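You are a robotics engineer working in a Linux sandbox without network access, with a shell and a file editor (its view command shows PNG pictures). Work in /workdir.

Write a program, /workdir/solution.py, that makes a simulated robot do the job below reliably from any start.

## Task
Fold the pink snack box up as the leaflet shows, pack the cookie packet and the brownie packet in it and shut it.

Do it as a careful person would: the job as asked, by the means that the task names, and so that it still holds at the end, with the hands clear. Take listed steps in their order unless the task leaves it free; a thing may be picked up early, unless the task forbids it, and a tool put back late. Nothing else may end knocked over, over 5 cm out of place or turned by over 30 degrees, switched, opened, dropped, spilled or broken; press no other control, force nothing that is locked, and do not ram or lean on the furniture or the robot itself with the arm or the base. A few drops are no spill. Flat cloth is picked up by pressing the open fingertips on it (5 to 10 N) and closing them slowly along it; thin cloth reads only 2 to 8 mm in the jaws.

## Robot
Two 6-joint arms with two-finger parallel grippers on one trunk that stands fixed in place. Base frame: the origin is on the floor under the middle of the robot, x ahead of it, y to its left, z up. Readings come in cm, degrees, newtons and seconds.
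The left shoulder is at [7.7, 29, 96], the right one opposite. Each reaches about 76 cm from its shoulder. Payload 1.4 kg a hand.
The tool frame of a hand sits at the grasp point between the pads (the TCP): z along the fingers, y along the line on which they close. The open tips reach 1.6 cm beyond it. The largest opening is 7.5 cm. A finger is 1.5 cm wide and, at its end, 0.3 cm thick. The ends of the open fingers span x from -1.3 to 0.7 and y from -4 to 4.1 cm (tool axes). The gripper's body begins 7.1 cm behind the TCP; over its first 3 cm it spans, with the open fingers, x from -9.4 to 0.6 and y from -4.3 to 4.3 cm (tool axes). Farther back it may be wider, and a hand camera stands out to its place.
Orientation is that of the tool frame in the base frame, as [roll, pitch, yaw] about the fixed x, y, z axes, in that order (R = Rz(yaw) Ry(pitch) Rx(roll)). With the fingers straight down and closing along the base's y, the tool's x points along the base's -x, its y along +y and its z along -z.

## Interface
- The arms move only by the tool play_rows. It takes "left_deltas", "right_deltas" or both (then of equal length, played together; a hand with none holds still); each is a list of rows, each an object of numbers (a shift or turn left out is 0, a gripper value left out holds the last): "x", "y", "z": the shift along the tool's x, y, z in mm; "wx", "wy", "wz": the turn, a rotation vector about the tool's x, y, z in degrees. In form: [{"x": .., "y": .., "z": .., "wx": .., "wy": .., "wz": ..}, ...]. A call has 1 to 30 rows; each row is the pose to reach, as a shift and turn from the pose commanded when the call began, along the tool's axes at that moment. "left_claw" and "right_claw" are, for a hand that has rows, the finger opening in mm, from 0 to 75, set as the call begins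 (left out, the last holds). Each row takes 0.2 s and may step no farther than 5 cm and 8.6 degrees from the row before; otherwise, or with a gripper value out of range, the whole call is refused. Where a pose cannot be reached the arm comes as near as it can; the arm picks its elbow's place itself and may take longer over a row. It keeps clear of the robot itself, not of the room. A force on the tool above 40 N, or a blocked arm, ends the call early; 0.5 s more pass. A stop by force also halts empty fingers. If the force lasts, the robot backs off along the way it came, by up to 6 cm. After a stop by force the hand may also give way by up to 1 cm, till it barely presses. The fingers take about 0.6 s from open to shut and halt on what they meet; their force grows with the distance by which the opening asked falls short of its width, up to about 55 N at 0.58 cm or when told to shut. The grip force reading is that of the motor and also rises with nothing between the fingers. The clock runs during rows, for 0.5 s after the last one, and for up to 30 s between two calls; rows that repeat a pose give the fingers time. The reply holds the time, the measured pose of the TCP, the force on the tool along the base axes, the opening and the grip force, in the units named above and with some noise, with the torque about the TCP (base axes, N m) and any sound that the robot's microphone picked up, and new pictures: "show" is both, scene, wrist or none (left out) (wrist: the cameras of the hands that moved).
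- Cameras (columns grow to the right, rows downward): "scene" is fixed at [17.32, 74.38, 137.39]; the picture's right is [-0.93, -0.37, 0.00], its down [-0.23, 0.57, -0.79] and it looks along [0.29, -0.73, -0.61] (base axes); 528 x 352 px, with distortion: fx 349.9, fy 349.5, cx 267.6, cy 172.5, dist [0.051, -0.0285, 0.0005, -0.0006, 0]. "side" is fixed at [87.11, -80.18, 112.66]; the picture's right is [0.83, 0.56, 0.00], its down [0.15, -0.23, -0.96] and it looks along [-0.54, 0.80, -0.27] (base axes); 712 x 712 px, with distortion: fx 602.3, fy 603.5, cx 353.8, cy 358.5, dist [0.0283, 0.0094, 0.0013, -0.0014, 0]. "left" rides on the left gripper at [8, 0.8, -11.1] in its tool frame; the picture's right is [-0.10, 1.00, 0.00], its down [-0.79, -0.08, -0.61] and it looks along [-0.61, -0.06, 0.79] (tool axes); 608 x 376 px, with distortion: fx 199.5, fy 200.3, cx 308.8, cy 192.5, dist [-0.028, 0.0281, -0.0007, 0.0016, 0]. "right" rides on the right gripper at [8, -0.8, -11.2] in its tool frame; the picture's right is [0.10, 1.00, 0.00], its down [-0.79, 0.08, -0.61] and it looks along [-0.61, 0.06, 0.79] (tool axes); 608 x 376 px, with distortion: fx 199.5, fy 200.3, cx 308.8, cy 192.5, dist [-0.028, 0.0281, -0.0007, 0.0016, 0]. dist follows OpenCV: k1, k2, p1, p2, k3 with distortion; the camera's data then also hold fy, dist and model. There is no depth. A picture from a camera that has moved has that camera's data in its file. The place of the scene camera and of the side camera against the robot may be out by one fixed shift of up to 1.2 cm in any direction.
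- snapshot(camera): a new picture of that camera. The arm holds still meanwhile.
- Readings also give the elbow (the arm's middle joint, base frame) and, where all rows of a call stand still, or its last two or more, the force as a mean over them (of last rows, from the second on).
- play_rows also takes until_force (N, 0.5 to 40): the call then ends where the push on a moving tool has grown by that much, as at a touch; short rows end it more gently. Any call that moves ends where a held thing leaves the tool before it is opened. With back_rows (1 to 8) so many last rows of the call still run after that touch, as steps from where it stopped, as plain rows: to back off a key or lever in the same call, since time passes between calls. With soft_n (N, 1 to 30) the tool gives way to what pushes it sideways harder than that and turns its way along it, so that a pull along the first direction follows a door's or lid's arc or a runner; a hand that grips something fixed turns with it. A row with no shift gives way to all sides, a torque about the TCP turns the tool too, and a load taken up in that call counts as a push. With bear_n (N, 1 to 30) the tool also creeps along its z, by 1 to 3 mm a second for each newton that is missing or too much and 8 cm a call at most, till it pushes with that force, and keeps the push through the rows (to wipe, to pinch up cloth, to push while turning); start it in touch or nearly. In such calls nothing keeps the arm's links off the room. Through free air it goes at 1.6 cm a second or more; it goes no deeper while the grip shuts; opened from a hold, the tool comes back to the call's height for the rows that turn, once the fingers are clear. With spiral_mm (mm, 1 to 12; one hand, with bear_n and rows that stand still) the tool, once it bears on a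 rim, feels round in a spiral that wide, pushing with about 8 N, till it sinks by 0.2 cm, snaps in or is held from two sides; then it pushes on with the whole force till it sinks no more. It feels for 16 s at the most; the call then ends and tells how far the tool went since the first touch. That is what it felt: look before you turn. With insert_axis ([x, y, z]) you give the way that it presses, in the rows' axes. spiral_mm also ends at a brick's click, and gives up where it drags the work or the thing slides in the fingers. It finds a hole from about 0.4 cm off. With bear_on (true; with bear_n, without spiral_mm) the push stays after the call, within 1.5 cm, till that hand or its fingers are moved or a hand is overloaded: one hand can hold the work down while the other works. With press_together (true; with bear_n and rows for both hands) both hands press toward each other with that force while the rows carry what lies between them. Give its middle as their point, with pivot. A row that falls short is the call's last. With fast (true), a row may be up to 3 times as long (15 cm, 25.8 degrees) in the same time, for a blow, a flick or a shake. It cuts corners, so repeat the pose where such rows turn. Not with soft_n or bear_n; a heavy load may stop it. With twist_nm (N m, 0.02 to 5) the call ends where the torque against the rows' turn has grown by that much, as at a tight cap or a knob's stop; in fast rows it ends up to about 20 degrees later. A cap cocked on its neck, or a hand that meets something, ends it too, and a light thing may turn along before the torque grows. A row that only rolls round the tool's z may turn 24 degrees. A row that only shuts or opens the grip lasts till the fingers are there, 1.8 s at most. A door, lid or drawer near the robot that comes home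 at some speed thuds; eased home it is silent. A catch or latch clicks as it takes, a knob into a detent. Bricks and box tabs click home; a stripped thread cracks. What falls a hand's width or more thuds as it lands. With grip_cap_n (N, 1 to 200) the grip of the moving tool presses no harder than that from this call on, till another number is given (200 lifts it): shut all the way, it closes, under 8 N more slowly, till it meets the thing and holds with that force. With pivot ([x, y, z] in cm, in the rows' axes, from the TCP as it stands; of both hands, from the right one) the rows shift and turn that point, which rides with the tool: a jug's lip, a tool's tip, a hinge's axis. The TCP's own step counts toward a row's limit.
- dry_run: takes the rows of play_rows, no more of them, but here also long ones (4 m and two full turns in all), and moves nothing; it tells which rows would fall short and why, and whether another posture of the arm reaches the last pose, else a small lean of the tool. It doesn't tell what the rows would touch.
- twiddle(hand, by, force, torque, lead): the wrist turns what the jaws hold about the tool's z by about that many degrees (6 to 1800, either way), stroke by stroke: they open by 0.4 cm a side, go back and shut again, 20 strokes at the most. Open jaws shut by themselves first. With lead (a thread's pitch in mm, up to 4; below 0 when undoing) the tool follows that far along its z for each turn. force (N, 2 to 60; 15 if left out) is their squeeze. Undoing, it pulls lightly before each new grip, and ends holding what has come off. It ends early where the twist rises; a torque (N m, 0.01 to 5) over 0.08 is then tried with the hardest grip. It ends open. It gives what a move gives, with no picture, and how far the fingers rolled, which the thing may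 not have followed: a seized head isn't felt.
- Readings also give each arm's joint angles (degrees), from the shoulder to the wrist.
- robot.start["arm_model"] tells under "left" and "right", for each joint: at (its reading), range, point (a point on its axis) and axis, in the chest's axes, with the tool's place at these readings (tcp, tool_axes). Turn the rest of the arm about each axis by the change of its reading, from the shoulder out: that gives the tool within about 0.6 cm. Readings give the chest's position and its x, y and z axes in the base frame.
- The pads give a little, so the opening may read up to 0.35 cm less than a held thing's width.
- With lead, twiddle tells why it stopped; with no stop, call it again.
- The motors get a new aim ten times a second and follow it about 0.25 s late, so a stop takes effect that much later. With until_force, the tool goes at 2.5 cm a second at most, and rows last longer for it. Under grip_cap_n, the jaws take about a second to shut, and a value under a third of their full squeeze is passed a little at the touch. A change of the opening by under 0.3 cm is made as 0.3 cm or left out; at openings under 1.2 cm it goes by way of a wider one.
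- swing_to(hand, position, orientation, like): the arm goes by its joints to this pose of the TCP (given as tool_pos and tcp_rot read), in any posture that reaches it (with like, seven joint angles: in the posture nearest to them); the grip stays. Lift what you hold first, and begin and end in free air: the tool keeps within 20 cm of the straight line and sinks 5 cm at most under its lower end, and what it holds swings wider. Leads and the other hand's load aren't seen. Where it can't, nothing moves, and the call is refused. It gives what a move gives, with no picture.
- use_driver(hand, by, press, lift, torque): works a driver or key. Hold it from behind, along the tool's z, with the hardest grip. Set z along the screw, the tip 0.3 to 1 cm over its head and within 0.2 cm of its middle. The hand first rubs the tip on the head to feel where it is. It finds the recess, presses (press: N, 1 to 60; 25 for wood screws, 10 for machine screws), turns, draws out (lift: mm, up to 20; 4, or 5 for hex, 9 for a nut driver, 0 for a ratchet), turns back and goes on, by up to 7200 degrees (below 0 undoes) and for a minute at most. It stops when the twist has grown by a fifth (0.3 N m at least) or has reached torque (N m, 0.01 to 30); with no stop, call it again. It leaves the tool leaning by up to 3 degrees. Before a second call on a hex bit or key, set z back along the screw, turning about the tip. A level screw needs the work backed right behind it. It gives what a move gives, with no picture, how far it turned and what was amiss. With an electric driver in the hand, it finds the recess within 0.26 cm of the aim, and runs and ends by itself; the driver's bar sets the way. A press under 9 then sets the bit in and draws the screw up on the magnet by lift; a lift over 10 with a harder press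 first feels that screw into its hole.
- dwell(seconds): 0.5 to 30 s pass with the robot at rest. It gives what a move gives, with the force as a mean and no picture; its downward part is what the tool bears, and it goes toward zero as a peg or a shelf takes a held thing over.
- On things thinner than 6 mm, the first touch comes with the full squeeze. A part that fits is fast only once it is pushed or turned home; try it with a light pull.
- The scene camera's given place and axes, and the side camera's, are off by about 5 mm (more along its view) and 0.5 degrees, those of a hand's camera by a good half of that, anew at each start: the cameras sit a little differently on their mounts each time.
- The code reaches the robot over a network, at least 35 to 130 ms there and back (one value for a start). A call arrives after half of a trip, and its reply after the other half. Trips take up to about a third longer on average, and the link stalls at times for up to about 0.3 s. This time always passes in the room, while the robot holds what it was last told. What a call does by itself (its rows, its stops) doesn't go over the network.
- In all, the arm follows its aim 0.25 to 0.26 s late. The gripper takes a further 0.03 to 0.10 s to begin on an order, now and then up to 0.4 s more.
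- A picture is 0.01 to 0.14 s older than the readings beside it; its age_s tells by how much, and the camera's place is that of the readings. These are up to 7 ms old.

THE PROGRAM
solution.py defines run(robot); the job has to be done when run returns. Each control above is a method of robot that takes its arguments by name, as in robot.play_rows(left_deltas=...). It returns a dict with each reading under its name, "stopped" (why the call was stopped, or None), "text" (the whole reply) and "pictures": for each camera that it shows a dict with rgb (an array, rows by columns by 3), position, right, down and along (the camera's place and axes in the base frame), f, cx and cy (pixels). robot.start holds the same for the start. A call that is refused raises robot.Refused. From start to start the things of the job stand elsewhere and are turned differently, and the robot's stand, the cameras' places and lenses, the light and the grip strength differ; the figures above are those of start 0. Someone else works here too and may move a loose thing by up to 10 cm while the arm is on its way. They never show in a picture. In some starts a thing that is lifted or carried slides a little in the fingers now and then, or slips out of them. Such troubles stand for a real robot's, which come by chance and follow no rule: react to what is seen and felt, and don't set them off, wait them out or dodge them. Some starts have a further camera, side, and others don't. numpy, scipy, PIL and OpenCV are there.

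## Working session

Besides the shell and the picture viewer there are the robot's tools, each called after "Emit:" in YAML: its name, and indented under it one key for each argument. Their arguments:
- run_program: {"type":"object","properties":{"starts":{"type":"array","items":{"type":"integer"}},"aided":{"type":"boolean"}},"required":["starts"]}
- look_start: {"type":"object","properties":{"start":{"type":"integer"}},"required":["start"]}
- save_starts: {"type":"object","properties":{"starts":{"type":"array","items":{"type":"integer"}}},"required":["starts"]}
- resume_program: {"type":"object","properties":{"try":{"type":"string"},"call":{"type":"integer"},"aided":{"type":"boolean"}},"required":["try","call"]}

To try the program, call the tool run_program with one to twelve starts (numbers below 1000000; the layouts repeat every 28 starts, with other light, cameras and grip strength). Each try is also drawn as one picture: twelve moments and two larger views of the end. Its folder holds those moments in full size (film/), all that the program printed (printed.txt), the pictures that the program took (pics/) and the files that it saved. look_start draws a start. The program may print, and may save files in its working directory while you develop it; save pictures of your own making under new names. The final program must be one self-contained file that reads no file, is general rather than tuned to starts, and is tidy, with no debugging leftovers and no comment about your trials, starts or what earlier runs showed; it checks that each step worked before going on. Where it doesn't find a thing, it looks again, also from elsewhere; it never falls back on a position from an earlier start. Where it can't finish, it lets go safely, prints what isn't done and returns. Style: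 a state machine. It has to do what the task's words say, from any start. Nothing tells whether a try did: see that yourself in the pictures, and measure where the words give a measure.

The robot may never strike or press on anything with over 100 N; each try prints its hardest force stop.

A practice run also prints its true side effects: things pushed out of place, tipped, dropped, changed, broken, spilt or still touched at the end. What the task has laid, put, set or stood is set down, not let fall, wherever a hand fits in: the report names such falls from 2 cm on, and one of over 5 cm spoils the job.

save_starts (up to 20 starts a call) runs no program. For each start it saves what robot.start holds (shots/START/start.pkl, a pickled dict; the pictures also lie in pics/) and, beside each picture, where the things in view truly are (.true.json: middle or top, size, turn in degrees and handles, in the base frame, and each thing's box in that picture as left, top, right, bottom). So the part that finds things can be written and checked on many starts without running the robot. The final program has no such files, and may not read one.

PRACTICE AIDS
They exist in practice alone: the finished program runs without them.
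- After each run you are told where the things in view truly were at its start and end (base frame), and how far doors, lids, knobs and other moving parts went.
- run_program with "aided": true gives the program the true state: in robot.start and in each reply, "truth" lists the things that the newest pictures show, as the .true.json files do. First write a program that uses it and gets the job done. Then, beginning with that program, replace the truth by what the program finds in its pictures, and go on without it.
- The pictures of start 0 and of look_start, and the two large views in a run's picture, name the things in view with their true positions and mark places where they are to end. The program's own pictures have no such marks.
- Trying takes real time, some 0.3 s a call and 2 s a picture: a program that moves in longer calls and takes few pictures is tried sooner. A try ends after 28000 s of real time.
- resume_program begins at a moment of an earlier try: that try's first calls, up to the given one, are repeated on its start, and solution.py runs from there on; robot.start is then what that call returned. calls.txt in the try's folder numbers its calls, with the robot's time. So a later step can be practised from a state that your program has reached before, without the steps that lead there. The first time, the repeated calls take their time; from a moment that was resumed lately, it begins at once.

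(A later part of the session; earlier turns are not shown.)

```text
truly, parts that move: pink snack box front wall turns from 90 (shut) to 0 (open) degrees: 0 at the start, -3 to 89.2 on the way, 88.9 at the end; pink snack box left front ear turns from 90 (shut) to 0 (open) degrees: -0 at the start, -0 to 161.7 on the way, 93.9 at the end; pink snack box left outer wall turns from 90 (shut) to 0 (open) degrees: 0 at the start, -0.1 to 1.2 on the way, 0.1 at the end; pink snack box right front ear turns from 90 (shut) to 0 (open) degrees: -0 at the start, -0 to 161.9 on the way, 93.8 at the end; pink snack box left wall top turns from 90 (shut) to 0 (open) degrees: 0 at the start, -0.6 to 0.2 on the way, -0.5 at the end; pink snack box right outer wall turns from 90 (shut) to 0 (open) degrees: 0 at the start, 0 to 1.1 on the way, 0 at the end; pink snack box left inner wall turns from 90 (shut) to 0 (open) degrees: 0 at the start, 0 to 0.7 on the way, 0.4 at the end; pink snack box back wall turns from 90 (shut) to 0 (open) degrees: -0 at the start, -0.1 to 152.9 on the way, 91.2 at the end

start 43: the program ran to its end; ended at 479 s after 169 calls; force stops 0; side effects: snack box front is still touched; picture: runs/035_start43/film.png
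truly, at the start (base frame, cm): pink snack box middle [40.6, 13.0, 76.1], turned -116.0 degrees; cookie packet middle [44.5, -20.7, 77.6], turned 40.0 degrees; pink snack box inside top [41.0, 12.9, 76.3], turned -116.0 degrees; brownie packet middle [51.3, -15.1, 77.6], turned 40.0 degrees; pink snack box front wall middle [32.7, 16.8, 76.1], turned to 0.0 degrees (shut 90.0, open 0.0); pink snack box right front ear middle [27.9, 6.7, 76.1], turned to -0.0 degrees (shut 90.0, open 0.0); pink snack box right outer wall middle [35.6, 2.7, 76.1], turned to 0.0 degrees (shut 90.0, open 0.0); pink snack box right wall top middle [34.3, 0.0, 76.1], turned to 0.0 degrees (shut 90.0, open 0.0); pink snack box right inner wall middle [33.1, -2.7, 76.1], turned to 0.0 degrees (shut 90.0, open 0.0); pink snack box left front ear middle [37.6, 26.9, 76.1], turned to -0.0 degrees (shut 90.0, open 0.0); pink snack box back wall middle [48.5, 9.2, 76.1], turned to -0.0 degrees (shut 90.0, open 0.0); pink snack box right back ear middle [43.6, -0.8, 76.1], turned to 0.0 degrees (shut 90.0, open 0.0); pink snack box left outer wall middle [45.6, 23.4, 76.1], turned to 0.0 degrees (shut 90.0, open 0.0); pink snack box left wall top middle [46.8, 26.1, 76.1], turned to 0.0 degrees (shut 90.0, open 0.0); pink snack box left back ear middle [53.3, 19.4, 76.1], turned to 0.0 degrees (shut 90.0, open 0.0); pink snack box left inner wall middle [48.1, 28.8, 76.1], turned to 0.0 degrees (shut 90.0, open 0.0)
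truly, at the end (base frame, cm): pink snack box middle [41.3, 8.8, 76.1], turned -107.0 degrees; cookie packet middle [44.5, -20.7, 77.6], turned 40.0 degrees; pink snack box inside top [41.7, 8.7, 76.3], turned -107.0 degrees; brownie packet middle [51.3, -15.1, 77.6], turned 40.0 degrees; pink snack box front wall middle [35.3, 10.6, 78.8], turned to 88.8 degrees (shut 90.0, open 0.0); pink snack box left front ear middle [40.4, 17.9, 78.7], turned to 90.2 degrees (shut 90.0, open 0.0); pink snack box right inner wall middle [36.2, -7.9, 76.2], turned to -0.0 degrees (shut 90.0, open 0.0); pink snack box left outer wall middle [44.6, 19.8, 76.2], turned to 0.0 degrees (shut 90.0, open 0.0); pink snack box left back ear middle [47.0, 16.0, 78.6], turned to 89.9 degrees (shut 90.0, open 0.0); pink snack box right wall top middle [37.1, -5.1, 76.2], turned to -0.0 degrees (shut 90.0, open 0.0); pink snack box right front ear middle [35.5, 1.6, 78.7], turned to 88.3 degrees (shut 90.0, open 0.0); pink snack box back wall middle [47.1, 7.0, 78.8], turned to 91.9 degrees (shut 90.0, open 0.0); pink snack box left wall top middle [45.5, 22.7, 76.2], turned to -0.0 degrees (shut 90.0, open 0.0); pink snack box lid middle [46.7, 7.2, 87.4], turned to 1.4 degrees (shut 90.0, open 0.0); pink snack box left lid wing middle [49.5, 16.4, 87.6], turned to -0.2 degrees (shut 90.0, open 0.0); pink snack box right outer wall middle [38.0, -2.2, 76.2], turned to 0.0 degrees (shut 90.0, open 0.0)
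truly, parts that move: pink snack box front wall turns from 90 (shut) to 0 (open) degrees: 0 at the start, -3.3 to 89 on the way, 88.8 at the end; pink snack box right front ear turns from 90 (shut) to 0 (open) degrees: -0 at the start, -0 to 153 on the way, 88.3 at the end; pink snack box right outer wall turns from 90 (shut) to 0 (open) degrees: 0 at the start, 0 to 0.9 on the way, 0 at the end; pink snack box right wall top turns from 90 (shut) to 0 (open) degrees: 0 at the start, 0 to 0 on the way, -0 at the end; pink snack box right inner wall turns from 90 (shut) to 0 (open) degrees: 0 at the start, 0 to 0 on the way, -0 at the end; pink snack box left front ear turns from 90 (shut) to 0 (open) degrees: -0 at the start, -0 to 155.7 on the way, 90.2 at the end; pink snack box back wall turns from 90 (shut) to 0 (open) degrees: -0 at the start, -0.2 to 153.8 on the way, 91.9 at the end; pink snack box right back ear turns from 90 (shut) to 0 (open) degrees: 0 at the start, -48.4 to 1.9 on the way, 1.8 at the end

start 49: the program ran to its end; ended at 858 s after 295 calls; force stops 0; side effects: snack box front is still touched; picture: runs/035_start49/film.png
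truly, at the start (base frame, cm): pink snack box middle [37.5, 7.9, 76.1], turned -97.0 degrees; cookie packet middle [48.5, -13.7, 77.6], turned -103.0 degrees; pink snack box inside top [37.9, 7.9, 76.3], turned -97.0 degrees; brownie packet middle [46.4, -22.2, 77.6], turned -103.0 degrees; pink snack box front wall middle [28.8, 9.0, 76.1], turned to 0.0 degrees (shut 90.0, open 0.0); pink snack box left front ear middle [30.2, 20.1, 76.1], turned to -0.0 degrees (shut 90.0, open 0.0); pink snack box left outer wall middle [38.8, 19.4, 76.1], turned to 0.0 degrees (shut 90.0, open 0.0); pink snack box right front ear middle [27.6, -2.2, 76.1], turned to -0.0 degrees (shut 90.0, open 0.0); pink snack box right outer wall middle [36.1, -3.5, 76.1], turned to 0.0 degrees (shut 90.0, open 0.0); pink snack box left wall top middle [39.2, 22.3, 76.1], turned to 0.0 degrees (shut 90.0, open 0.0); pink snack box back wall middle [46.2, 6.9, 76.1], turned to -0.0 degrees (shut 90.0, open 0.0); pink snack box right wall top middle [35.8, -6.4, 76.1], turned to 0.0 degrees (shut 90.0, open 0.0); pink snack box left inner wall middle [39.5, 25.2, 76.1], turned to 0.0 degrees (shut 90.0, open 0.0); pink snack box left back ear middle [47.4, 18.0, 76.1], turned to 0.0 degrees (shut 90.0, open 0.0); pink snack box right back ear middle [44.8, -4.2, 76.1], turned to 0.0 degrees (shut 90.0, open 0.0); pink snack box right inner wall middle [35.4, -9.4, 76.1], turned to 0.0 degrees (shut 90.0, open 0.0)
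truly, at the end (base frame, cm): pink snack box middle [39.1, 9.4, 76.1], turned -97.0 degrees; cookie packet middle [48.5, -13.7, 77.6], turned -103.0 degrees; pink snack box inside top [39.5, 9.4, 76.3], turned -97.0 degrees; brownie packet middle [46.4, -22.2, 77.6], turned -103.0 degrees; pink snack box left back ear middle [43.7, 17.3, 78.9], turned to 93.1 degrees (shut 90.0, open 0.0); pink snack box front wall middle [33.0, 10.2, 78.8], turned to 89.4 degrees (shut 90.0, open 0.0); pink snack box left outer wall middle [40.5, 20.9, 76.1], turned to 0.0 degrees (shut 90.0, open 0.0); pink snack box right front ear middle [34.7, 1.5, 78.7], turned to 91.0 degrees (shut 90.0, open 0.0); pink snack box left wall top middle [40.9, 23.8, 76.2], turned to 0.5 degrees (shut 90.0, open 0.0); pink snack box left front ear middle [36.7, 18.4, 78.7], turned to 88.1 degrees (shut 90.0, open 0.0); pink snack box left inner wall middle [41.3, 26.7, 76.2], turned to 0.4 degrees (shut 90.0, open 0.0); pink snack box left lid wing middle [47.1, 18.2, 87.6], turned to -0.2 degrees (shut 90.0, open 0.0); pink snack box right outer wall middle [37.7, -2.0, 76.2], turned to 0.4 degrees (shut 90.0, open 0.0); pink snack box back wall middle [45.4, 8.7, 78.8], turned to 86.2 degrees (shut 90.0, open 0.0); pink snack box right wall top middle [37.3, -4.9, 76.3], turned to 17.7 degrees (shut 90.0, open 0.0); pink snack box lid middle [45.9, 8.6, 87.4], turned to 0.7 degrees (shut 90.0, open 0.0)
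truly, parts that move: pink snack box front wall turns from 90 (shut) to 0 (open) degrees: 0 at the start, -3.3 to 90.3 on the way, 89.4 at the end; pink snack box left front ear turns from 90 (shut) to 0 (open) degrees: -0 at the start, -0 to 161.9 on the way, 88.1 at the end; pink snack box left outer wall turns from 90 (shut) to 0 (open) degrees: 0 at the start, -0.1 to 9.3 on the way, 0 at the end; pink snack box right front ear turns from 90 (shut) to 0 (open) degrees: -0 at the start, -0 to 158.2 on the way, 91 at the end; pink snack box right outer wall turns from 90 (shut) to 0 (open) degrees: 0 at the start, 0 to 2.4 on the way, 0.4 at the end; pink snack box left wall top turns from 90 (shut) to 0 (open) degrees: 0 at the start, -0.7 to 0.5 on the way, 0.5 at the end; pink snack box back wall turns from 90 (shut) to 0 (open) degrees: -0 at the start, -0.2 to 153.9 on the way, 86.2 at the end; pink snack box right wall top turns from 90 (shut) to 0 (open) degrees: 0 at the start, 0 to 17.8 on the way, 17.7 at the end

start 28: the program ran to its end; ended at 1156 s after 411 calls; force stops 0; side effects: snack box lid is still touched; snack box left dust is still touched; snack box left roll is still touched; picture: runs/035_start28/film.png
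truly, at the start (base frame, cm): pink snack box middle [38.4, 19.1, 76.1], turned -75.0 degrees; cookie packet middle [48.1, -19.8, 77.6], turned 12.0 degrees; pink snack box inside top [38.8, 19.2, 76.3], turned -75.0 degrees; brownie packet middle [56.7, -17.9, 77.6], turned 12.0 degrees; pink snack box front wall middle [30.0, 16.8, 76.1], turned to 0.0 degrees (shut 90.0, open 0.0); pink snack box right front ear middle [33.0, 6.0, 76.1], turned to -0.0 degrees (shut 90.0, open 0.0); pink snack box left front ear middle [27.1, 27.6, 76.1], turned to -0.0 degrees (shut 90.0, open 0.0); pink snack box right outer wall middle [41.5, 8.0, 76.1], turned to 0.0 degrees (shut 90.0, open 0.0); pink snack box left outer wall middle [35.4, 30.2, 76.1], turned to 0.0 degrees (shut 90.0, open 0.0); pink snack box right wall top middle [42.3, 5.2, 76.1], turned to 0.0 degrees (shut 90.0, open 0.0); pink snack box left wall top middle [34.6, 33.1, 76.1], turned to 0.0 degrees (shut 90.0, open 0.0); pink snack box back wall middle [46.9, 21.5, 76.1], turned to -0.0 degrees (shut 90.0, open 0.0); pink snack box right inner wall middle [43.0, 2.3, 76.1], turned to 0.0 degrees (shut 90.0, open 0.0); pink snack box left inner wall middle [33.8, 35.9, 76.1], turned to 0.0 degrees (shut 90.0, open 0.0); pink snack box right back ear middle [49.8, 10.6, 76.1], turned to 0.0 degrees (shut 90.0, open 0.0); pink snack box left back ear middle [43.8, 32.2, 76.1], turned to 0.0 degrees (shut 90.0, open 0.0)
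truly, at the end (base frame, cm): pink snack box middle [28.1, 26.1, 78.5], turned 177.0 degrees; cookie packet middle [22.7, 24.9, 79.1], turned 177.0 degrees; pink snack box inside top [28.1, 25.7, 78.5], turned 177.0 degrees; brownie packet middle [28.0, 24.6, 79.2], turned 177.0 degrees; pink snack box left lid wing middle [33.7, 23.0, 83.9], turned to 172.0 degrees (shut 90.0, open 0.0); pink snack box left wall top middle [36.4, 23.6, 83.5], turned to 82.3 degrees (shut 90.0, open 0.0); pink snack box left inner wall middle [36.1, 24.7, 81.1], turned to 96.9 degrees (shut 90.0, open 0.0); pink snack box left outer wall middle [36.8, 24.7, 81.0], turned to 90.5 degrees (shut 90.0, open 0.0); pink snack box left back ear middle [36.3, 21.2, 79.6], turned to 90.1 degrees (shut 90.0, open 0.0); pink snack box left front ear middle [36.6, 27.9, 82.2], turned to 90.0 degrees (shut 90.0, open 0.0); pink snack box lid middle [27.9, 23.0, 84.0], turned to 85.8 degrees (shut 90.0, open 0.0); pink snack box tuck flap middle [28.2, 30.1, 86.3], turned to 55.8 degrees (shut 90.0, open 0.0); pink snack box front wall middle [28.3, 30.7, 83.3], turned to 89.9 degrees (shut 90.0, open 0.0); pink snack box back wall middle [27.7, 19.2, 78.4], turned to 84.5 degrees (shut 90.0, open 0.0); pink snack box right lid wing middle [20.2, 24.5, 82.4], turned to 88.4 degrees (shut 90.0, open 0.0); pink snack box right wall top middle [19.4, 24.4, 83.4], turned to 83.9 degrees (shut 90.0, open 0.0)
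truly, parts that move: pink snack box front wall turns from 90 (shut) to 0 (open) degrees: 0 at the start, -3.4 to 89.9 on the way, 89.9 at the end; pink snack box right front ear turns from 90 (shut) to 0 (open) degrees: -0 at the start, -0 to 158.1 on the way, 89.5 at the end; pink snack box left front ear turns from 90 (shut) to 0 (open) degrees: -0 at the start, -0 to 157.7 on the way, 90 at the end; pink snack box right outer wall turns from 90 (shut) to 0 (open) degrees: 0 at the start, 0 to 90.6 on the way, 89.5 at the end; pink snack box left outer wall turns from 90 (shut) to 0 (open) degrees: 0 at the start, -0.1 to 90.5 on the way, 90.5 at the end; pink snack box right wall top turns from 90 (shut) to 0 (open) degrees: 0 at the start, 0 to 97.4 on the way, 83.9 at the end; pink snack box left wall top turns from 90 (shut) to 0 (open) degrees: 0 at the start, -0.6 to 98.3 on the way, 82.3 at the end; pink snack box back wall turns from 90 (shut) to 0 (open) degrees: -0 at the start, -0.2 to 160.2 on the way, 84.5 at the end

start 34: the program ran to its end; ended at 665 s after 284 calls; force stops 0; side effects: none; picture: runs/035_start34/film.png
truly, at the start (base frame, cm): pink snack box middle [39.7, 29.4, 76.1], turned -90.0 degrees; cookie packet middle [41.9, -5.6, 77.6], turned -39.0 degrees; pink snack box inside top [40.1, 29.4, 76.3], turned -90.0 degrees; brownie packet middle [48.7, -11.2, 77.6], turned -39.0 degrees; pink snack box front wall middle [30.9, 29.4, 76.1], turned to 0.0 degrees (shut 90.0, open 0.0); pink snack box right front ear middle [31.0, 18.2, 76.1], turned to -0.0 degrees (shut 90.0, open 0.0); pink snack box right outer wall middle [39.7, 17.9, 76.1], turned to 0.0 degrees (shut 90.0, open 0.0); pink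 snack box right wall top middle [39.7, 14.9, 76.1], turned to 0.0 degrees (shut 90.0, open 0.0); pink snack box right inner wall middle [39.7, 12.0, 76.1], turned to 0.0 degrees (shut 90.0, open 0.0); pink snack box left front ear middle [31.0, 40.6, 76.1], turned to -0.0 degrees (shut 90.0, open 0.0); pink snack box right back ear middle [48.3, 18.2, 76.1], turned to 0.0 degrees (shut 90.0, open 0.0); pink snack box back wall middle [48.5, 29.4, 76.1], turned to -0.0 degrees (shut 90.0, open 0.0); pink snack box left outer wall middle [39.7, 40.9, 76.1], turned to 0.0 degrees (shut 90.0, open 0.0); pink snack box left wall top middle [39.7, 43.9, 76.1], turned to 0.0 degrees (shut 90.0, open 0.0); pink snack box left back ear middle [48.3, 40.6, 76.1], turned to 0.0 degrees (shut 90.0, open 0.0); pink snack box left inner wall middle [39.7, 46.8, 76.1], turned to 0.0 degrees (shut 90.0, open 0.0)
truly, at the end (base frame, cm): pink snack box middle [38.2, 13.5, 76.1], turned -80.0 degrees; cookie packet middle [39.5, 10.8, 77.3], turned -76.0 degrees; pink snack box inside top [38.6, 13.6, 76.3], turned -80.0 degrees; brownie packet middle [48.8, -11.4, 77.6], turned -40.0 degrees; pink snack box left lid wing middle [42.6, 24.1, 87.6], turned to -0.7 degrees (shut 90.0, open 0.0); pink snack box left wall top middle [36.7, 21.9, 81.5], turned to 82.2 degrees (shut 90.0, open 0.0); pink snack box left outer wall middle [36.7, 22.2, 78.8], turned to 89.5 degrees (shut 90.0, open 0.0); pink snack box left front ear middle [33.3, 21.3, 78.7], turned to 89.5 degrees (shut 90.0, open 0.0); pink snack box left inner wall middle [36.8, 21.5, 78.9], turned to 96.9 degrees (shut 90.0, open 0.0); pink snack box left back ear middle [40.1, 22.5, 78.7], turned to 89.5 degrees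 (shut 90.0, open 0.0); pink snack box tuck flap middle [44.3, 14.6, 95.7], turned to -0.9 degrees (shut 90.0, open 0.0); snack board middle [45.5, -8.6, 76.3], turned -40.0 degrees; pink snack box lid middle [44.3, 14.6, 87.4], turned to -0.3 degrees (shut 90.0, open 0.0); pink snack box front wall middle [32.1, 12.4, 78.8], turned to 89.3 degrees (shut 90.0, open 0.0); pink snack box back wall middle [44.3, 14.6, 78.8], turned to 90.2 degrees (shut 90.0, open 0.0); pink snack box right lid wing middle [45.9, 5.1, 87.6], turned to 1.0 degrees (shut 90.0, open 0.0)
truly, parts that move: pink snack box front wall turns from 90 (shut) to 0 (open) degrees: 0 at the start, -3.4 to 90 on the way, 89.3 at the end; pink snack box right front ear turns from 90 (shut) to 0 (open) degrees: -0 at the start, -1.2 to 156.1 on the way, 89.5 at the end; pink snack box right outer wall turns from 90 (shut) to 0 (open) degrees: 0 at the start, 0 to 90.6 on the way, 89.5 at the end; pink snack box right wall top turns from 90 (shut) to 0 (open) degrees: 0 at the start, 0 to 98 on the way, 83.6 at the end; pink snack box right inner wall turns from 90 (shut) to 0 (open) degrees: 0 at the start, 0 to 111 on the way, 95.6 at the end; pink snack box left front ear turns from 90 (shut) to 0 (open) degrees: -0 at the start, -0 to 163.3 on the way, 89.5 at the end; pink snack box right back ear turns from 90 (shut) to 0 (open) degrees: 0 at the start, -58.6 to 160.5 on the way, 89.5 at the end; pink snack box back wall turns from 90 (shut) to 0 (open) degrees: -0 at the start, -0.2 to 157.1 on the way, 90.2 at the end

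start 36: the program ran to its end; ended at 1116 s after 400 calls; force stops 0; side effects: snack box on the floor; picture: runs/035_start36/film.png
truly, at the start (base frame, cm): pink snack box middle [48.5, 16.5, 76.1], turned -88.0 degrees; cookie packet middle [46.7, -12.0, 77.6], turned -6.0 degrees; pink snack box inside top [48.9, 16.6, 76.3], turned -88.0 degrees; brownie packet middle [55.5, -13.0, 77.6], turned -6.0 degrees; pink snack box front wall middle [39.7, 16.2, 76.1], turned to 0.0 degrees (shut 90.0, open 0.0); pink snack box left front ear middle [39.4, 27.4, 76.1], turned to -0.0 degrees (shut 90.0, open 0.0); pink snack box left outer wall middle [48.1, 28.0, 76.1], turned to 0.0 degrees (shut 90.0, open 0.0); pink snack box right front ear middle [40.2, 5.0, 76.1], turned to -0.0 degrees (shut 90.0, open 0.0); pink snack box left wall top middle [47.9, 31.0, 76.1], turned to 0.0 degrees (shut 90.0, open 0.0); pink snack box left inner wall middle [47.8, 34.0, 76.1], turned to 0.0 degrees (shut 90.0, open 0.0); pink snack box right outer wall middle [48.9, 5.1, 76.1], turned to 0.0 degrees (shut 90.0, open 0.0); pink snack box back wall middle [57.3, 16.9, 76.1], turned to -0.0 degrees (shut 90.0, open 0.0); pink snack box right wall top middle [49.0, 2.1, 76.1], turned to 0.0 degrees (shut 90.0, open 0.0); pink snack box left back ear middle [56.7, 28.1, 76.1], turned to 0.0 degrees (shut 90.0, open 0.0); pink snack box right inner wall middle [49.1, -0.9, 76.1], turned to 0.0 degrees (shut 90.0, open 0.0); pink snack box right back ear middle [57.6, 5.7, 76.1], turned to 0.0 degrees (shut 90.0, open 0.0)
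truly, at the end (base frame, cm): pink snack box middle [28.2, 35.0, 0.1], turned -22.0 degrees; cookie packet middle [32.2, 33.5, 1.3], turned -23.0 degrees; brownie packet middle [24.4, 36.2, 1.3], turned -16.0 degrees; snack board middle [51.1, -12.5, 76.3], turned -6.0 degrees; snack box leaflet middle [88.4, 17.9, 87.5], turned -91.0 degrees; gift with a red bow middle [81.0, 45.7, 85.9], turned -89.0 degrees; maroon gift middle [81.1, 45.9, 79.2], turned -91.0 degrees
truly, parts that move: pink snack box front wall turns from 90 (shut) to 0 (open) degrees: 0 at the start, -3.5 to 89.6 on the way, 89.5 at the end; pink snack box left front ear turns from 90 (shut) to 0 (open) degrees: -0 at the start, -0 to 167.8 on the way, 89.5 at the end; pink snack box left outer wall turns from 90 (shut) to 0 (open) degrees: 0 at the start, -0.2 to 90.6 on the way, 89.5 at the end; pink snack box right front ear turns from 90 (shut) to 0 (open) degrees: -0 at the start, -0 to 160.5 on the way, 89.5 at the end; pink snack box left wall top turns from 90 (shut) to 0 (open) degrees: 0 at the start, -0.6 to 98.3 on the way, 81.2 at the end; pink snack box left inner wall turns from 90 (shut) to 0 (open) degrees: 0 at the start, 0 to 107.9 on the way, 97.9 at the end; pink snack box right outer wall turns from 90 (shut) to 0 (open) degrees: 0 at the start, 0 to 90.6 on the way, 89.5 at the end; pink snack box back wall turns from 90 (shut) to 0 (open) degrees: -0 at the start, -0.3 to 155.7 on the way, 90.4 at the end

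start 41: the program ran to its end; ended at 1060 s after 406 calls; force stops 0; side effects: snack box flap is still touched; picture: runs/035_start41/film.png
truly, at the start (base frame, cm): pink snack box middle [48.6, 23.2, 76.1], turned -91.0 degrees; cookie packet middle [44.6, -12.4, 77.6], turned 10.0 degrees; pink snack box inside top [49.0, 23.2, 76.3], turned -91.0 degrees; brownie packet middle [53.2, -10.9, 77.6], turned 10.0 degrees; pink snack box left front ear middle [40.0, 34.5, 76.1], turned to -0.0 degrees (shut 90.0, open 0.0); pink snack box left inner wall middle [48.8, 40.6, 76.1], turned to 0.0 degrees (shut 90.0, open 0.0); pink snack box left wall top middle [48.8, 37.7, 76.1], turned to 0.0 degrees (shut 90.0, open 0.0); pink snack box left outer wall middle [48.7, 34.7, 76.1], turned to 0.0 degrees (shut 90.0, open 0.0); pink snack box front wall middle [39.8, 23.3, 76.1], turned to 0.0 degrees (shut 90.0, open 0.0); snack board middle [48.9, -11.6, 76.3], turned 10.0 degrees; pink snack box left back ear middle [57.4, 34.3, 76.1], turned to 0.0 degrees (shut 90.0, open 0.0)
truly, at the end (base frame, cm): pink snack box middle [33.6, 5.9, 71.2], turned -82.0 degrees; cookie packet middle [32.1, 5.7, 70.9], turned -82.0 degrees; pink snack box inside top [33.7, 6.1, 71.6], turned -82.0 degrees; brownie packet middle [31.4, 10.6, 69.2], turned -82.0 degrees; pink snack box right back ear middle [33.9, -0.8, 78.0], turned to 89.5 degrees (shut 90.0, open 0.0); pink snack box back wall middle [33.6, 8.1, 77.6], turned to 90.3 degrees (shut 90.0, open 0.0); pink snack box right outer wall middle [32.4, -2.3, 75.2], turned to 89.5 degrees (shut 90.0, open 0.0); pink snack box right lid wing middle [26.2, -0.4, 83.0], turned to 58.5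 degrees (shut 90.0, open 0.0); pink snack box right inner wall middle [32.2, -1.7, 75.1], turned to 95.2 degrees (shut 90.0, open 0.0); pink snack box right wall top middle [30.0, -2.0, 76.3], turned to 84.0 degrees (shut 90.0, open 0.0); snack board middle [48.9, -11.6, 76.3], turned 10.0 degrees; pink snack box lid middle [25.9, 8.3, 81.4], turned to -3.7 degrees (shut 90.0, open 0.0); pink snack box left back ear middle [31.5, 15.1, 72.4], turned to 89.5 degrees (shut 90.0, open 0.0); pink snack box right front ear middle [31.2, -3.2, 72.2], turned to 89.5 degrees (shut 90.0, open 0.0); pink snack box left lid wing middle [23.8, 15.7, 77.3], turned to 65.4 degrees (shut 90.0, open 0.0); pink snack box left inner wall middle [30.0, 13.6, 69.7], turned to 95.9 degrees (shut 90.0, open 0.0)
truly, parts that move: pink snack box left front ear turns from 90 (shut) to 0 (open) degrees: -0 at the start, -0 to 161.3 on the way, 89.5 at the end; pink snack box left inner wall turns from 90 (shut) to 0 (open) degrees: 0 at the start, 0 to 110.5 on the way, 95.9 at the end; pink snack box left wall top turns from 90 (shut) to 0 (open) degrees: 0 at the start, -0.4 to 98.3 on the way, 83.3 at the end; pink snack box left outer wall turns from 90 (shut) to 0 (open) degrees: 0 at the start, -0.1 to 90.6 on the way, 89.5 at the end; pink snack box front wall turns from 90 (shut) to 0 (open) degrees: 0 at the start, -3.4 to 91.1 on the way, 90 at the end; pink snack box left back ear turns from 90 (shut) to 0 (open) degrees: 0 at the start, -58.2 to 162.1 on the way, 89.5 at the end; pink snack box right front ear turns from 90 (shut) to 0 (open) degrees: -0 at the start, -0 to 161 on the way, 89.5 at the end; pink snack box back wall turns from 90 (shut) to 0 (open) degrees: -0 at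 the start, -0.2 to 156 on the way, 90.3 at the end

start 29: the program ran to its end; ended at 508 s after 173 calls; force stops 0; side effects: snack box front is still touched; picture: runs/035_start29/film.png
truly, at the start (base frame, cm): pink snack box middle [52.3, 18.4, 76.1], turned 7.0 degrees; cookie packet middle [49.4, -10.4, 77.6], turned 112.0 degrees; pink snack box inside top [52.2, 18.8, 76.3], turned 7.0 degrees; brownie packet middle [46.2, -2.2, 77.6], turned 112.0 degrees; pink snack box left inner wall middle [35.0, 16.3, 76.1], turned to 0.0 degrees (shut 90.0, open 0.0); pink snack box left back ear middle [40.1, 25.7, 76.1], turned to 0.0 degrees (shut 90.0, open 0.0); pink snack box left wall top middle [37.9, 16.7, 76.1], turned to 0.0 degrees (shut 90.0, open 0.0); pink snack box left outer wall middle [40.9, 17.0, 76.1], turned to 0.0 degrees (shut 90.0, open 0.0); pink snack box left lid wing middle [40.6, 34.8, 76.1], turned to 0.0 degrees (shut 90.0, open 0.0); pink snack box left front ear middle [42.2, 8.5, 76.1], turned to -0.0 degrees (shut 90.0, open 0.0); pink snack box back wall middle [51.2, 27.2, 76.1], turned to -0.0 degrees (shut 90.0, open 0.0); pink snack box lid middle [50.2, 35.7, 76.1], turned to 0.0 degrees (shut 90.0, open 0.0); pink snack box tuck flap middle [49.1, 44.0, 76.1], turned to -0.0 degrees (shut 90.0, open 0.0); pink snack box front wall middle [53.3, 9.7, 76.1], turned to 0.0 degrees (shut 90.0, open 0.0); pink snack box right lid wing middle [59.7, 37.1, 76.1], turned to 0.0 degrees (shut 90.0, open 0.0); pink snack box right back ear middle [62.3, 28.4, 76.1], turned to 0.0 degrees (shut 90.0, open 0.0)
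truly, at the end (base frame, cm): pink snack box middle [39.0, 21.3, 76.1], turned -103.0 degrees; cookie packet middle [49.4, -10.4, 77.6], turned 112.0 degrees; pink snack box inside top [39.4, 21.2, 76.3], turned -103.0 degrees; brownie packet middle [46.2, -2.2, 77.6], turned 112.0 degrees; pink snack box left front ear middle [37.4, 30.1, 78.8], turned to 95.9 degrees (shut 90.0, open 0.0); pink snack box front wall middle [32.9, 22.7, 78.8], turned to 86.6 degrees (shut 90.0, open 0.0); pink snack box left outer wall middle [41.6, 32.5, 76.2], turned to 0.2 degrees (shut 90.0, open 0.0); pink snack box right inner wall middle [35.2, 4.3, 76.2], turned to 0.0 degrees (shut 90.0, open 0.0); pink snack box left back ear middle [44.2, 28.7, 78.6], turned to 93.9 degrees (shut 90.0, open 0.0); pink snack box left wall top middle [42.3, 35.4, 76.2], turned to -0.5 degrees (shut 90.0, open 0.0); pink snack box right wall top middle [35.8, 7.2, 76.2], turned to 0.1 degrees (shut 90.0, open 0.0); pink snack box back wall middle [44.9, 20.0, 78.8], turned to 92.2 degrees (shut 90.0, open 0.0); pink snack box right front ear middle [33.7, 14.0, 78.8], turned to 94.7 degrees (shut 90.0, open 0.0); pink snack box left inner wall middle [42.9, 38.3, 76.2], turned to 0.4 degrees (shut 90.0, open 0.0); pink snack box left lid wing middle [46.6, 29.5, 87.6], turned to -0.7 degrees (shut 90.0, open 0.0); pink snack box lid middle [44.5, 20.1, 87.4], turned to 1.5 degrees (shut 90.0, open 0.0)
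truly, parts that move: pink snack box left inner wall turns from 90 (shut) to 0 (open) degrees: 0 at the start, 0 to 0.7 on the way, 0.4 at the end; pink snack box left back ear turns from 90 (shut) to 0 (open) degrees: 0 at the start, -59.9 to 161.6 on the way, 93.9 at the end; pink snack box left wall top turns from 90 (shut) to 0 (open) degrees: 0 at the start, -0.6 to 0.5 on the way, -0.5 at the end; pink snack box left outer wall turns from 90 (shut) to 0 (open) degrees: 0 at the start, -0.1 to 1.3 on the way, 0.2 at the end; pink snack box left lid wing turns from 90 (shut) to 0 (open) degrees: 0 at the start, -0.9 to 0 on the way, -0.7 at the end; pink snack box left front ear turns from 90 (shut) to 0 (open) degrees: -0 at the start, -0 to 165.4 on the way, 95.9 at the end; pink snack box back wall turns from 90 (shut) to 0 (open) degrees: -0 at the start, -0.2 to 156.5 on the way, 92.2 at the end; pink snack box lid turns from 90 (shut) to 0 (open) degrees: 0 at the start, 0 to 4.7 on the way, 1.5 at the end

start 38: the program ran to its end; ended at 928 s after 320 calls; force stops 0; side effects: snack plate was pushed out of place; snack box front is still touched; picture: runs/035_start38/film.png
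truly, at the start (base frame, cm): pink snack box middle [42.9, 21.1, 76.1], turned -13.0 degrees; cookie packet middle [33.3, -7.1, 77.6], turned 27.0 degrees; pink snack box inside top [43.0, 21.5, 76.3], turned -13.0 degrees; brownie packet middle [41.2, -3.0, 77.6], turned 27.0 degrees; pink snack box left wall top middle [28.8, 24.4, 76.1], turned to 0.0 degrees (shut 90.0, open 0.0); pink snack box left inner wall middle [25.9, 25.0, 76.1], turned to 0.0 degrees (shut 90.0, open 0.0); pink snack box left front ear middle [30.0, 15.2, 76.1], turned to -0.0 degrees (shut 90.0, open 0.0); pink snack box left outer wall middle [31.7, 23.7, 76.1], turned to 0.0 degrees (shut 90.0, open 0.0); pink snack box left back ear middle [33.9, 32.1, 76.1], turned to 0.0 degrees (shut 90.0, open 0.0); pink snack box front wall middle [40.9, 12.6, 76.1], turned to 0.0 degrees (shut 90.0, open 0.0); pink snack box back wall middle [44.9, 29.7, 76.1], turned to -0.0 degrees (shut 90.0, open 0.0); pink snack box left lid wing middle [37.5, 40.5, 76.1], turned to 0.0 degrees (shut 90.0, open 0.0); pink snack box right front ear middle [51.9, 10.1, 76.1], turned to -0.0 degrees (shut 90.0, open 0.0); pink snack box lid middle [46.8, 38.1, 76.1], turned to 0.0 degrees (shut 90.0, open 0.0); snack board middle [37.3, -5.0, 76.3], turned 27.0 degrees; pink snack box right outer wall middle [54.1, 18.5, 76.1], turned to 0.0 degrees (shut 90.0, open 0.0)
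truly, at the end (base frame, cm): pink snack box middle [41.1, 18.2, 76.2], turned -91.0 degrees; cookie packet middle [29.6, -11.7, 77.6], turned 53.0 degrees; pink snack box inside top [41.5, 18.2, 76.3], turned -91.0 degrees; brownie packet middle [34.5, -6.7, 77.6], turned 66.0 degrees; pink snack box left back ear middle [45.0, 26.6, 78.9], turned to 91.5 degrees (shut 90.0, open 0.0); pink snack box front wall middle [34.9, 18.4, 78.8], turned to 89.2 degrees (shut 90.0, open 0.0); pink snack box left outer wall middle [41.4, 29.7, 76.2], turned to 0.4 degrees (shut 90.0, open 0.0); pink snack box left wall top middle [41.4, 32.7, 76.2], turned to 0.4 degrees (shut 90.0, open 0.0); pink snack box left front ear middle [37.8, 26.6, 78.7], turned to 93.7 degrees (shut 90.0, open 0.0); pink snack box right front ear middle [37.5, 9.9, 78.8], turned to 91.0 degrees (shut 90.0, open 0.0); pink snack box left inner wall middle [41.5, 35.7, 76.2], turned to 0.3 degrees (shut 90.0, open 0.0); pink snack box left lid wing middle [48.5, 27.8, 87.6], turned to 0.0 degrees (shut 90.0, open 0.0); pink snack box right back ear middle [44.6, 9.7, 79.0], turned to 90.2 degrees (shut 90.0, open 0.0); pink snack box right outer wall middle [40.9, 6.7, 76.2], turned to -1.1 degrees (shut 90.0, open 0.0); pink snack box back wall middle [47.5, 18.1, 78.8], turned to 84.7 degrees (shut 90.0, open 0.0); pink snack box right wall top middle [40.8, 3.8, 76.2], turned to 16.0 degrees (shut 90.0, open 0.0)
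truly, parts that move: pink snack box left wall top turns from 90 (shut) to 0 (open) degrees: 0 at the start, -0.5 to 0.5 on the way, 0.4 at the end; pink snack box left inner wall turns from 90 (shut) to 0 (open) degrees: 0 at the start, 0 to 0.6 on the way, 0.3 at the end; pink snack box left front ear turns from 90 (shut) to 0 (open) degrees: -0 at the start, -0 to 162.2 on the way, 93.7 at the end; pink snack box left outer wall turns from 90 (shut) to 0 (open) degrees: 0 at the start, -0.1 to 8.9 on the way, 0.4 at the end; pink snack box left back ear turns from 90 (shut) to 0 (open) degrees: 0 at the start, -35.2 to 158.8 on the way, 91.5 at the end; pink snack box front wall turns from 90 (shut) to 0 (open) degrees: 0 at the start, -3.9 to 92.2 on the way, 89.2 at the end; pink snack box back wall turns from 90 (shut) to 0 (open) degrees: -0 at the start, -0.2 to 150.1 on the way, 84.7 at the end; pink snack box left lid wing turns from 90 (shut) to 0 (open) degrees: 0 at the start, 0 to 0 on the way, 0 at the end

start 44: the program ran to its end; ended at 869 s after 316 calls; force stops 0; side effects: snack box front is still touched; picture: runs/035_start44/film.png
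truly, at the start (base frame, cm): pink snack box middle [41.1, 29.8, 76.1], turned -121.0 degrees; cookie packet middle [48.7, -6.4, 77.6], turned 80.0 degrees; pink snack box inside top [41.5, 29.6, 76.3], turned -121.0 degrees; brownie packet middle [50.1, 2.3, 77.6], turned 80.0 degrees; pink snack box left front ear middle [39.4, 43.9, 76.1], turned to -0.0 degrees (shut 90.0, open 0.0); pink snack box front wall middle [33.6, 34.3, 76.1], turned to 0.0 degrees (shut 90.0, open 0.0); pink snack box right front ear middle [28.0, 24.6, 76.1], turned to -0.0 degrees (shut 90.0, open 0.0); pink snack box left outer wall middle [47.0, 39.7, 76.1], turned to 0.0 degrees (shut 90.0, open 0.0); pink snack box left wall top middle [48.5, 42.3, 76.1], turned to 0.0 degrees (shut 90.0, open 0.0); pink snack box left inner wall middle [50.0, 44.8, 76.1], turned to 0.0 degrees (shut 90.0, open 0.0); pink snack box right outer wall middle [35.3, 20.0, 76.1], turned to 0.0 degrees (shut 90.0, open 0.0); pink snack box right wall top middle [33.7, 17.4, 76.1], turned to 0.0 degrees (shut 90.0, open 0.0)
truly, at the end (base frame, cm): pink snack box middle [39.5, 20.2, 76.3], turned -95.0 degrees; cookie packet middle [48.8, -6.5, 77.6], turned 80.0 degrees; pink snack box inside top [39.9, 20.2, 76.5], turned -95.0 degrees; brownie packet middle [50.5, 3.4, 77.6], turned 82.0 degrees; pink snack box left back ear middle [43.7, 28.3, 78.8], turned to 92.6 degrees (shut 90.0, open 0.0); pink snack box front wall middle [33.3, 20.8, 78.9], turned to 89.2 degrees (shut 90.0, open 0.0); pink snack box left outer wall middle [40.5, 31.7, 76.2], turned to 1.0 degrees (shut 90.0, open 0.0); pink snack box left wall top middle [40.7, 34.7, 76.2], turned to 0.4 degrees (shut 90.0, open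 0.0); pink snack box right front ear middle [35.2, 11.7, 79.0], turned to 80.0 degrees (shut 90.0, open 0.0); pink snack box left front ear middle [36.8, 28.9, 78.7], turned to 93.2 degrees (shut 90.0, open 0.0); pink snack box left inner wall middle [41.0, 37.6, 76.2], turned to 0.4 degrees (shut 90.0, open 0.0); pink snack box left lid wing middle [47.0, 29.5, 87.6], turned to -0.7 degrees (shut 90.0, open 0.0); pink snack box right outer wall middle [38.5, 8.8, 76.7], turned to 3.6 degrees (shut 90.0, open 0.0); pink snack box right back ear middle [42.3, 11.1, 79.1], turned to 80.5 degrees (shut 90.0, open 0.0); pink snack box back wall middle [45.7, 19.8, 79.0], turned to 88.2 degrees (shut 90.0, open 0.0); pink snack box right wall top middle [38.3, 5.8, 76.9], turned to -0.1 degrees (shut 90.0, open 0.0)
truly, parts that move: pink snack box left front ear turns from 90 (shut) to 0 (open) degrees: -0 at the start, -0 to 163.1 on the way, 93.2 at the end; pink snack box front wall turns from 90 (shut) to 0 (open) degrees: 0 at the start, -3.4 to 91.2 on the way, 89.2 at the end; pink snack box right front ear turns from 90 (shut) to 0 (open) degrees: -0 at the start, -0 to 164.5 on the way, 80 at the end; pink snack box left outer wall turns from 90 (shut) to 0 (open) degrees: 0 at the start, -0.1 to 8.5 on the way, 1 at the end; pink snack box left wall top turns from 90 (shut) to 0 (open) degrees: 0 at the start, -0.7 to 0.4 on the way, 0.4 at the end; pink snack box left inner wall turns from 90 (shut) to 0 (open) degrees: 0 at the start, 0 to 0.8 on the way, 0.4 at the end; pink snack box right outer wall turns from 90 (shut) to 0 (open) degrees: 0 at the start, -9.8 to 10.6 on the way, 3.6 at the end; pink snack box right wall top turns from 90 (shut) to 0 (open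) degrees: 0 at the start, -0.6 to 4.1 on the way, -0.1 at the end
```

```bash
cd /workdir
for s in 30 31 43 49 28 34 36 41 29 38 44; do echo "--- $s"; grep -n "SETBACK\|LIMIT\|Error\|STOP\|out of reach\|^room\|^stock" runs/035_start$s/out.txt | cut -c1-170 | head -9; done
```

```text
--- 30
64:room [  43    9 -101] 1.7 [  38   -1 -100] 2.0 [ 38  12 -92] 2.0 [ 39   3 -92] 2.0 [ 45  12 -88] 2.0 [  41    0 -108] 2.0 [ 38  19 -92] 2.0 [  38   11 -104] 2.0 [  46 
87:SETBACK fold_ears an ear does not stay folded in
92:stock {'front': 52, 'back': 87, 'ear_bR': 50, 'wingR': 40, 'ear_fL': 95, 'ear_bL': 89}
167:SETBACK lock_side the tabs of a side wall have not clicked home
172:stock {'front': 93, 'back': 81, 'ear_fR': 90, 'ear_bR': 90, 'outerR': 90, 'topR': 84, 'innerR': 96, 'wingR': 28, 'ear_fL': 43, 'ear_bL': 10, 'outerL': 116, 'topL': 98
178:SETBACK take_stock the fingers have missed the card
184:stock {'front': 90, 'back': 74, 'lid': -21, 'ear_fR': 90, 'ear_bR': 90, 'outerR': 90, 'topR': 84, 'innerR': 96, 'ear_fL': -6, 'ear_bL': 12, 'outerL': 46, 'topL': 89, 
187:SETBACK take_stock the box is not as it should be
192:stock {'front': 90, 'back': 75, 'lid': -22, 'ear_fR': 90, 'ear_bR': 90, 'outerR': 90, 'topR': 84, 'innerR': 96, 'ear_fL': -6, 'ear_bL': 8, 'outerL': 42, 'topL': 61, '
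--- 31
63:room [  40    9 -106] 1.3 [ 40   8 -92] 1.6 [ 46   7 -96] 1.6 [ 38  16 -92] 1.6 [ 37   8 -96] 1.6 [ 44  15 -88] 1.6 [  49    6 -100] 1.8 [ 37  21 -88] 1.6 [  44    7 -
96:165   >> right hand out of reach, approached as far as the arm can: row 12 (row 12: the arm would meet the robot's body; short by 1.5 cm and 1.0 degrees)
97:SETBACK fold_side it found no way there; nothing moved
99:SETBACK take_stock it found no way there; nothing moved
101:SETBACK take_stock it found no way there; nothing moved
103:SETBACK take_stock it found no way there; nothing moved
105:SETBACK take_stock it found no way there; nothing moved
107:LIMIT take_stock
--- 43
62:room [  41    8 -109] 1.4 [ 39   9 -92] 1.7 [ 38  16 -92] 1.7 [  38    6 -100] 1.7 [ 45  13 -92] 2.3 [  37    2 -112] 1.7 [ 38  19 -84] 1.7 [  46   11 -104] 2.3 [ 38  
95:164   >> right hand out of reach, approached as far as the arm can: row 10 (row 10: the arm would meet the robot's body; short by 0.4 cm and 1.0 degrees)
96:SETBACK fold_side it found no way there; nothing moved
98:SETBACK take_stock it found no way there; nothing moved
100:SETBACK take_stock it found no way there; nothing moved
102:SETBACK take_stock it found no way there; nothing moved
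104:SETBACK take_stock it found no way there; nothing moved
106:LIMIT take_stock
--- 49
62:room [  40   10 -103] 2.1 [ 38  13 -88] 1.5 [ 44  13 -92] 5.2 [  36    3 -108] 1.5 [ 37  20 -92] 2.4 [ 36   8 -96] 1.5 [  36   -1 -112] 1.5 [ 38  13 -80] 1.5 [  50   1
80:room [ 39  13 -88] 2.4 [  38    9 -100] 0.5
129:SETBACK lock_side the tabs of a side wall have not clicked home
134:stock {'front': 52, 'back': 89, 'ear_fR': 90, 'ear_bR': 94, 'outerR': 76, 'topR': 110, 'innerR': 51, 'ear_fL': 90, 'ear_bL': 93}
178:SETBACK lock_side the tabs of a side wall have not clicked home
183:stock {'front': 52, 'back': 87, 'ear_fR': 94, 'ear_bR': 95, 'outerR': 75, 'topR': 85, 'innerR': 60, 'ear_fL': 88, 'ear_bL': 93}
191:LIMIT fold_ears
--- 28
62:room [  40   10 -103] 4.3 [ 38  13 -88] 2.6 [  37   -2 -108] 2.6 [ 46  10 -92] 4.7 [ 37   3 -96] 2.6 [ 38  21 -92] 1.5 [ 38   8 -84] 2.6 [  48    9 -108] 14.9 [ 43  20
80:room [ 39  20 -93] 2.7 [ 39   7 -96] 0.6
194:293   >> left hand out of reach, approached as far as the arm can: row 19 (row 19: the arm would meet the other arm; short by 0.3 cm and 3.0 degrees)
197:294   >> right hand out of reach, approached as far as the arm can: row 13 (row 13: the arm would meet the other arm; short by 0.4 cm and 7.0 degrees)
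230:339 STOP stopped in row 7 (left hand): the held thing left the tool; the commanded pose is now the measured one
232:SETBACK lower_lid the box is not as it should be
234:347 STOP stopped in row 3 (left hand): the held thing left the tool; the commanded pose is now the measured one
238:SETBACK take_stock the box is not as it should be
243:SETBACK take_stock the box is not as it should be
--- 34
62:room [  40   19 -103] 1.5 [ 37  23 -92] 1.8 [  36   19 -100] 1.8 [ 41  24 -84] 1.8 [ 37  24 -80] 1.8 [ 45  24 -92] 4.3 [  35   17 -104] 1.8 [ 35  22 -88] 1.8 [  36   1
180:LIMIT take_snack
--- 36
54:87 STOP stopped in row 9 (right hand): the arm was blocked; the commanded pose is now the measured one
57:SETBACK set_back the box is not as it should be
62:stock {'front': 34, 'back': 75, 'ear_fL': 58}
75:room [  46   19 -118] 12.1 [ 42  17 -88] 1.7 [ 43  18 -96] 2.7 [ 49  17 -92] 7.0 [ 42  25 -88] 2.7 [ 44  18 -76] 1.7 [  44   18 -104] 5.7 [ 42  17 -88] 1.7 [ 44  18 -7
93:room [ 42  16 -87] 8.7 [  44   18 -100] 5.8 [ 50  17 -92] 87.1 [ 42  26 -88] 32.5 [ 44  18 -76] 33.3 [  45   18 -112] 14.5 [ 51  18 -80] 162.9 [  53   17 -104] 14.0 [ 
205:323   >> left hand out of reach, approached as far as the arm can: row 20 (row 20: the arm would meet the other arm; short by 0.6 cm and 9.0 degrees)
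223:SETBACK crease_wings a wing has not been squeezed
228:stock {'front': 89, 'back': 88, 'lid': 6, 'tuck': -6, 'ear_fR': 90, 'ear_bR': 90, 'outerR': 89, 'topR': 84, 'innerR': 96, 'wingR': 58, 'ear_fL': 90, 'ear_bL': 90, 'ou
240:SETBACK crease_wings a wing has not been squeezed
--- 41
54:93 STOP stopped in row 8 (right hand): the arm was blocked (hand on something outside); the commanded pose is now the measured one
57:SETBACK set_back the box is not as it should be
62:stock {'front': 35, 'back': 74, 'ear_fL': 57}
75:room [  47   19 -118] 14.7 [ 42  18 -92] 1.9 [ 42  18 -88] 1.9 [ 46  18 -96] 5.8 [ 44  18 -76] 1.9 [ 42  27 -88] 3.1 [ 50  19 -84] 5.8 [  44   18 -104] 5.8 [ 44  18 -7
93:room [ 42  17 -91] 5.9 [  44   18 -104] 5.6 [ 44  18 -80] 31.8 [ 50  19 -92] 154.9 [ 42  27 -88] 49.1 [  49   18 -108] 4.2 [ 50  19 -76] 162.6 [ 44  28 -76] 401.5 [  4
196:311   >> left hand out of reach, approached as far as the arm can: row 20 (row 20: the arm would meet the other arm; short by 0.4 cm and 6.0 degrees)
199:312   >> right hand out of reach, approached as far as the arm can: row 12 (row 12: the arm would meet the other arm; short by 0.3 cm and 5.0 degrees)
215:SETBACK crease_wings a wing has not been squeezed
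220:stock {'front': 90, 'back': 89, 'ear_fR': 90, 'ear_bR': 90, 'outerR': 90, 'topR': 84, 'innerR': 96, 'wingR': 58, 'ear_fL': 90, 'ear_bL': 90, 'outerL': 90, 'topL': 84,
--- 29
64:room [  41   22 -108] 5.4 [ 37  22 -88] 1.8 [ 37  22 -92] 1.8 [ 42  24 -84] 1.8 [ 38  23 -76] 1.8 [ 43  24 -92] 4.3 [ 37  22 -96] 1.8 [ 37  31 -84] 1.8 [ 44  24 -76] 1
83:room [ 38  22 -88] 4.2 [  38   21 -104] 2.5 [ 43  24 -92] 14.1 [ 38  23 -76] 47.9 [  38   21 -104] 2.5 [ 37  32 -88] 15.7 [ 47  25 -80] 340.6 [  39   18 -116] 9.7 [  4
100:168   >> right hand out of reach, approached as far as the arm can: row 12 (row 12: the arm would meet the robot's body; short by 0.9 cm and 1.0 degrees)
101:SETBACK fold_side it found no way there; nothing moved
103:SETBACK take_stock it found no way there; nothing moved
105:SETBACK take_stock it found no way there; nothing moved
107:SETBACK take_stock it found no way there; nothing moved
109:SETBACK take_stock it found no way there; nothing moved
111:LIMIT take_stock
--- 38
62:room [  38   23 -109] 3.9 [ 38  25 -84] 0.3
80:room [ 38  25 -83] 13.7 [ 53   7 -88] 70.5 [  37   25 -100] 7.9 [ 49  18 -84] 186.2 [ 54  -2 -92] 16.5 [ 44  26 -92] 14.6 [ 44  21 -72] 286.6 [ 49  10 -76] 73.6 [ 52  
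127:SETBACK lock_side the tabs of a side wall have not clicked home
132:stock {'front': 55, 'back': 87, 'ear_fR': 90, 'ear_bR': 56, 'outerR': 59, 'topR': 81, 'innerR': 89, 'ear_fL': 94, 'ear_bL': 93}
156:room [ 39  17 -84] 3.2 [  38   20 -100] 6.3 [ 45  19 -92] 2.1 [ 54   0 -92] 1.7
186:SETBACK lock_side the tabs of a side wall have not clicked home
191:stock {'front': 54, 'back': 86, 'ear_fR': 93, 'ear_bR': 77, 'outerR': 98, 'topR': 90, 'innerR': 83, 'ear_fL': 94, 'ear_bL': 92}
199:LIMIT fold_ears
--- 44
77:room [  37   24 -107] 1.5 [  35    1 -104] 1.8 [  36   14 -104] 1.8 [ 37  23 -92] 1.8 [  36   10 -108] 1.8 [ 34  -1 -96] 1.8 [ 36  22 -88] 1.9 [ 34  14 -96] 1.8 [  35 
111:room [  38   23 -105] 2.8 [  37   12 -100] 0.8
117:192   >> right hand out of reach, approached as far as the arm can: row 1 (row 1: the arm would meet the robot's body; short by 1.9 cm and 2.0 degrees)
120:195   >> right hand out of reach, approached as far as the arm can: row 1 (row 1: the arm would meet the robot's body; short by 1.2 cm and 0.0 degrees)
143:SETBACK lock_side the tabs of a side wall have not clicked home
148:stock {'front': 55, 'back': 89, 'ear_fR': 89, 'ear_bR': 97, 'outerR': 12, 'topR': 98, 'innerR': 94, 'ear_fL': 94, 'ear_bL': 93}
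194:SETBACK lock_side the tabs of a side wall have not clicked home
199:stock {'front': 56, 'back': 89, 'ear_fR': 81, 'ear_bR': 82, 'outerR': 14, 'topR': 98, 'innerR': 125, 'ear_fL': 93, 'ear_bL': 93}
207:LIMIT fold_ears
```

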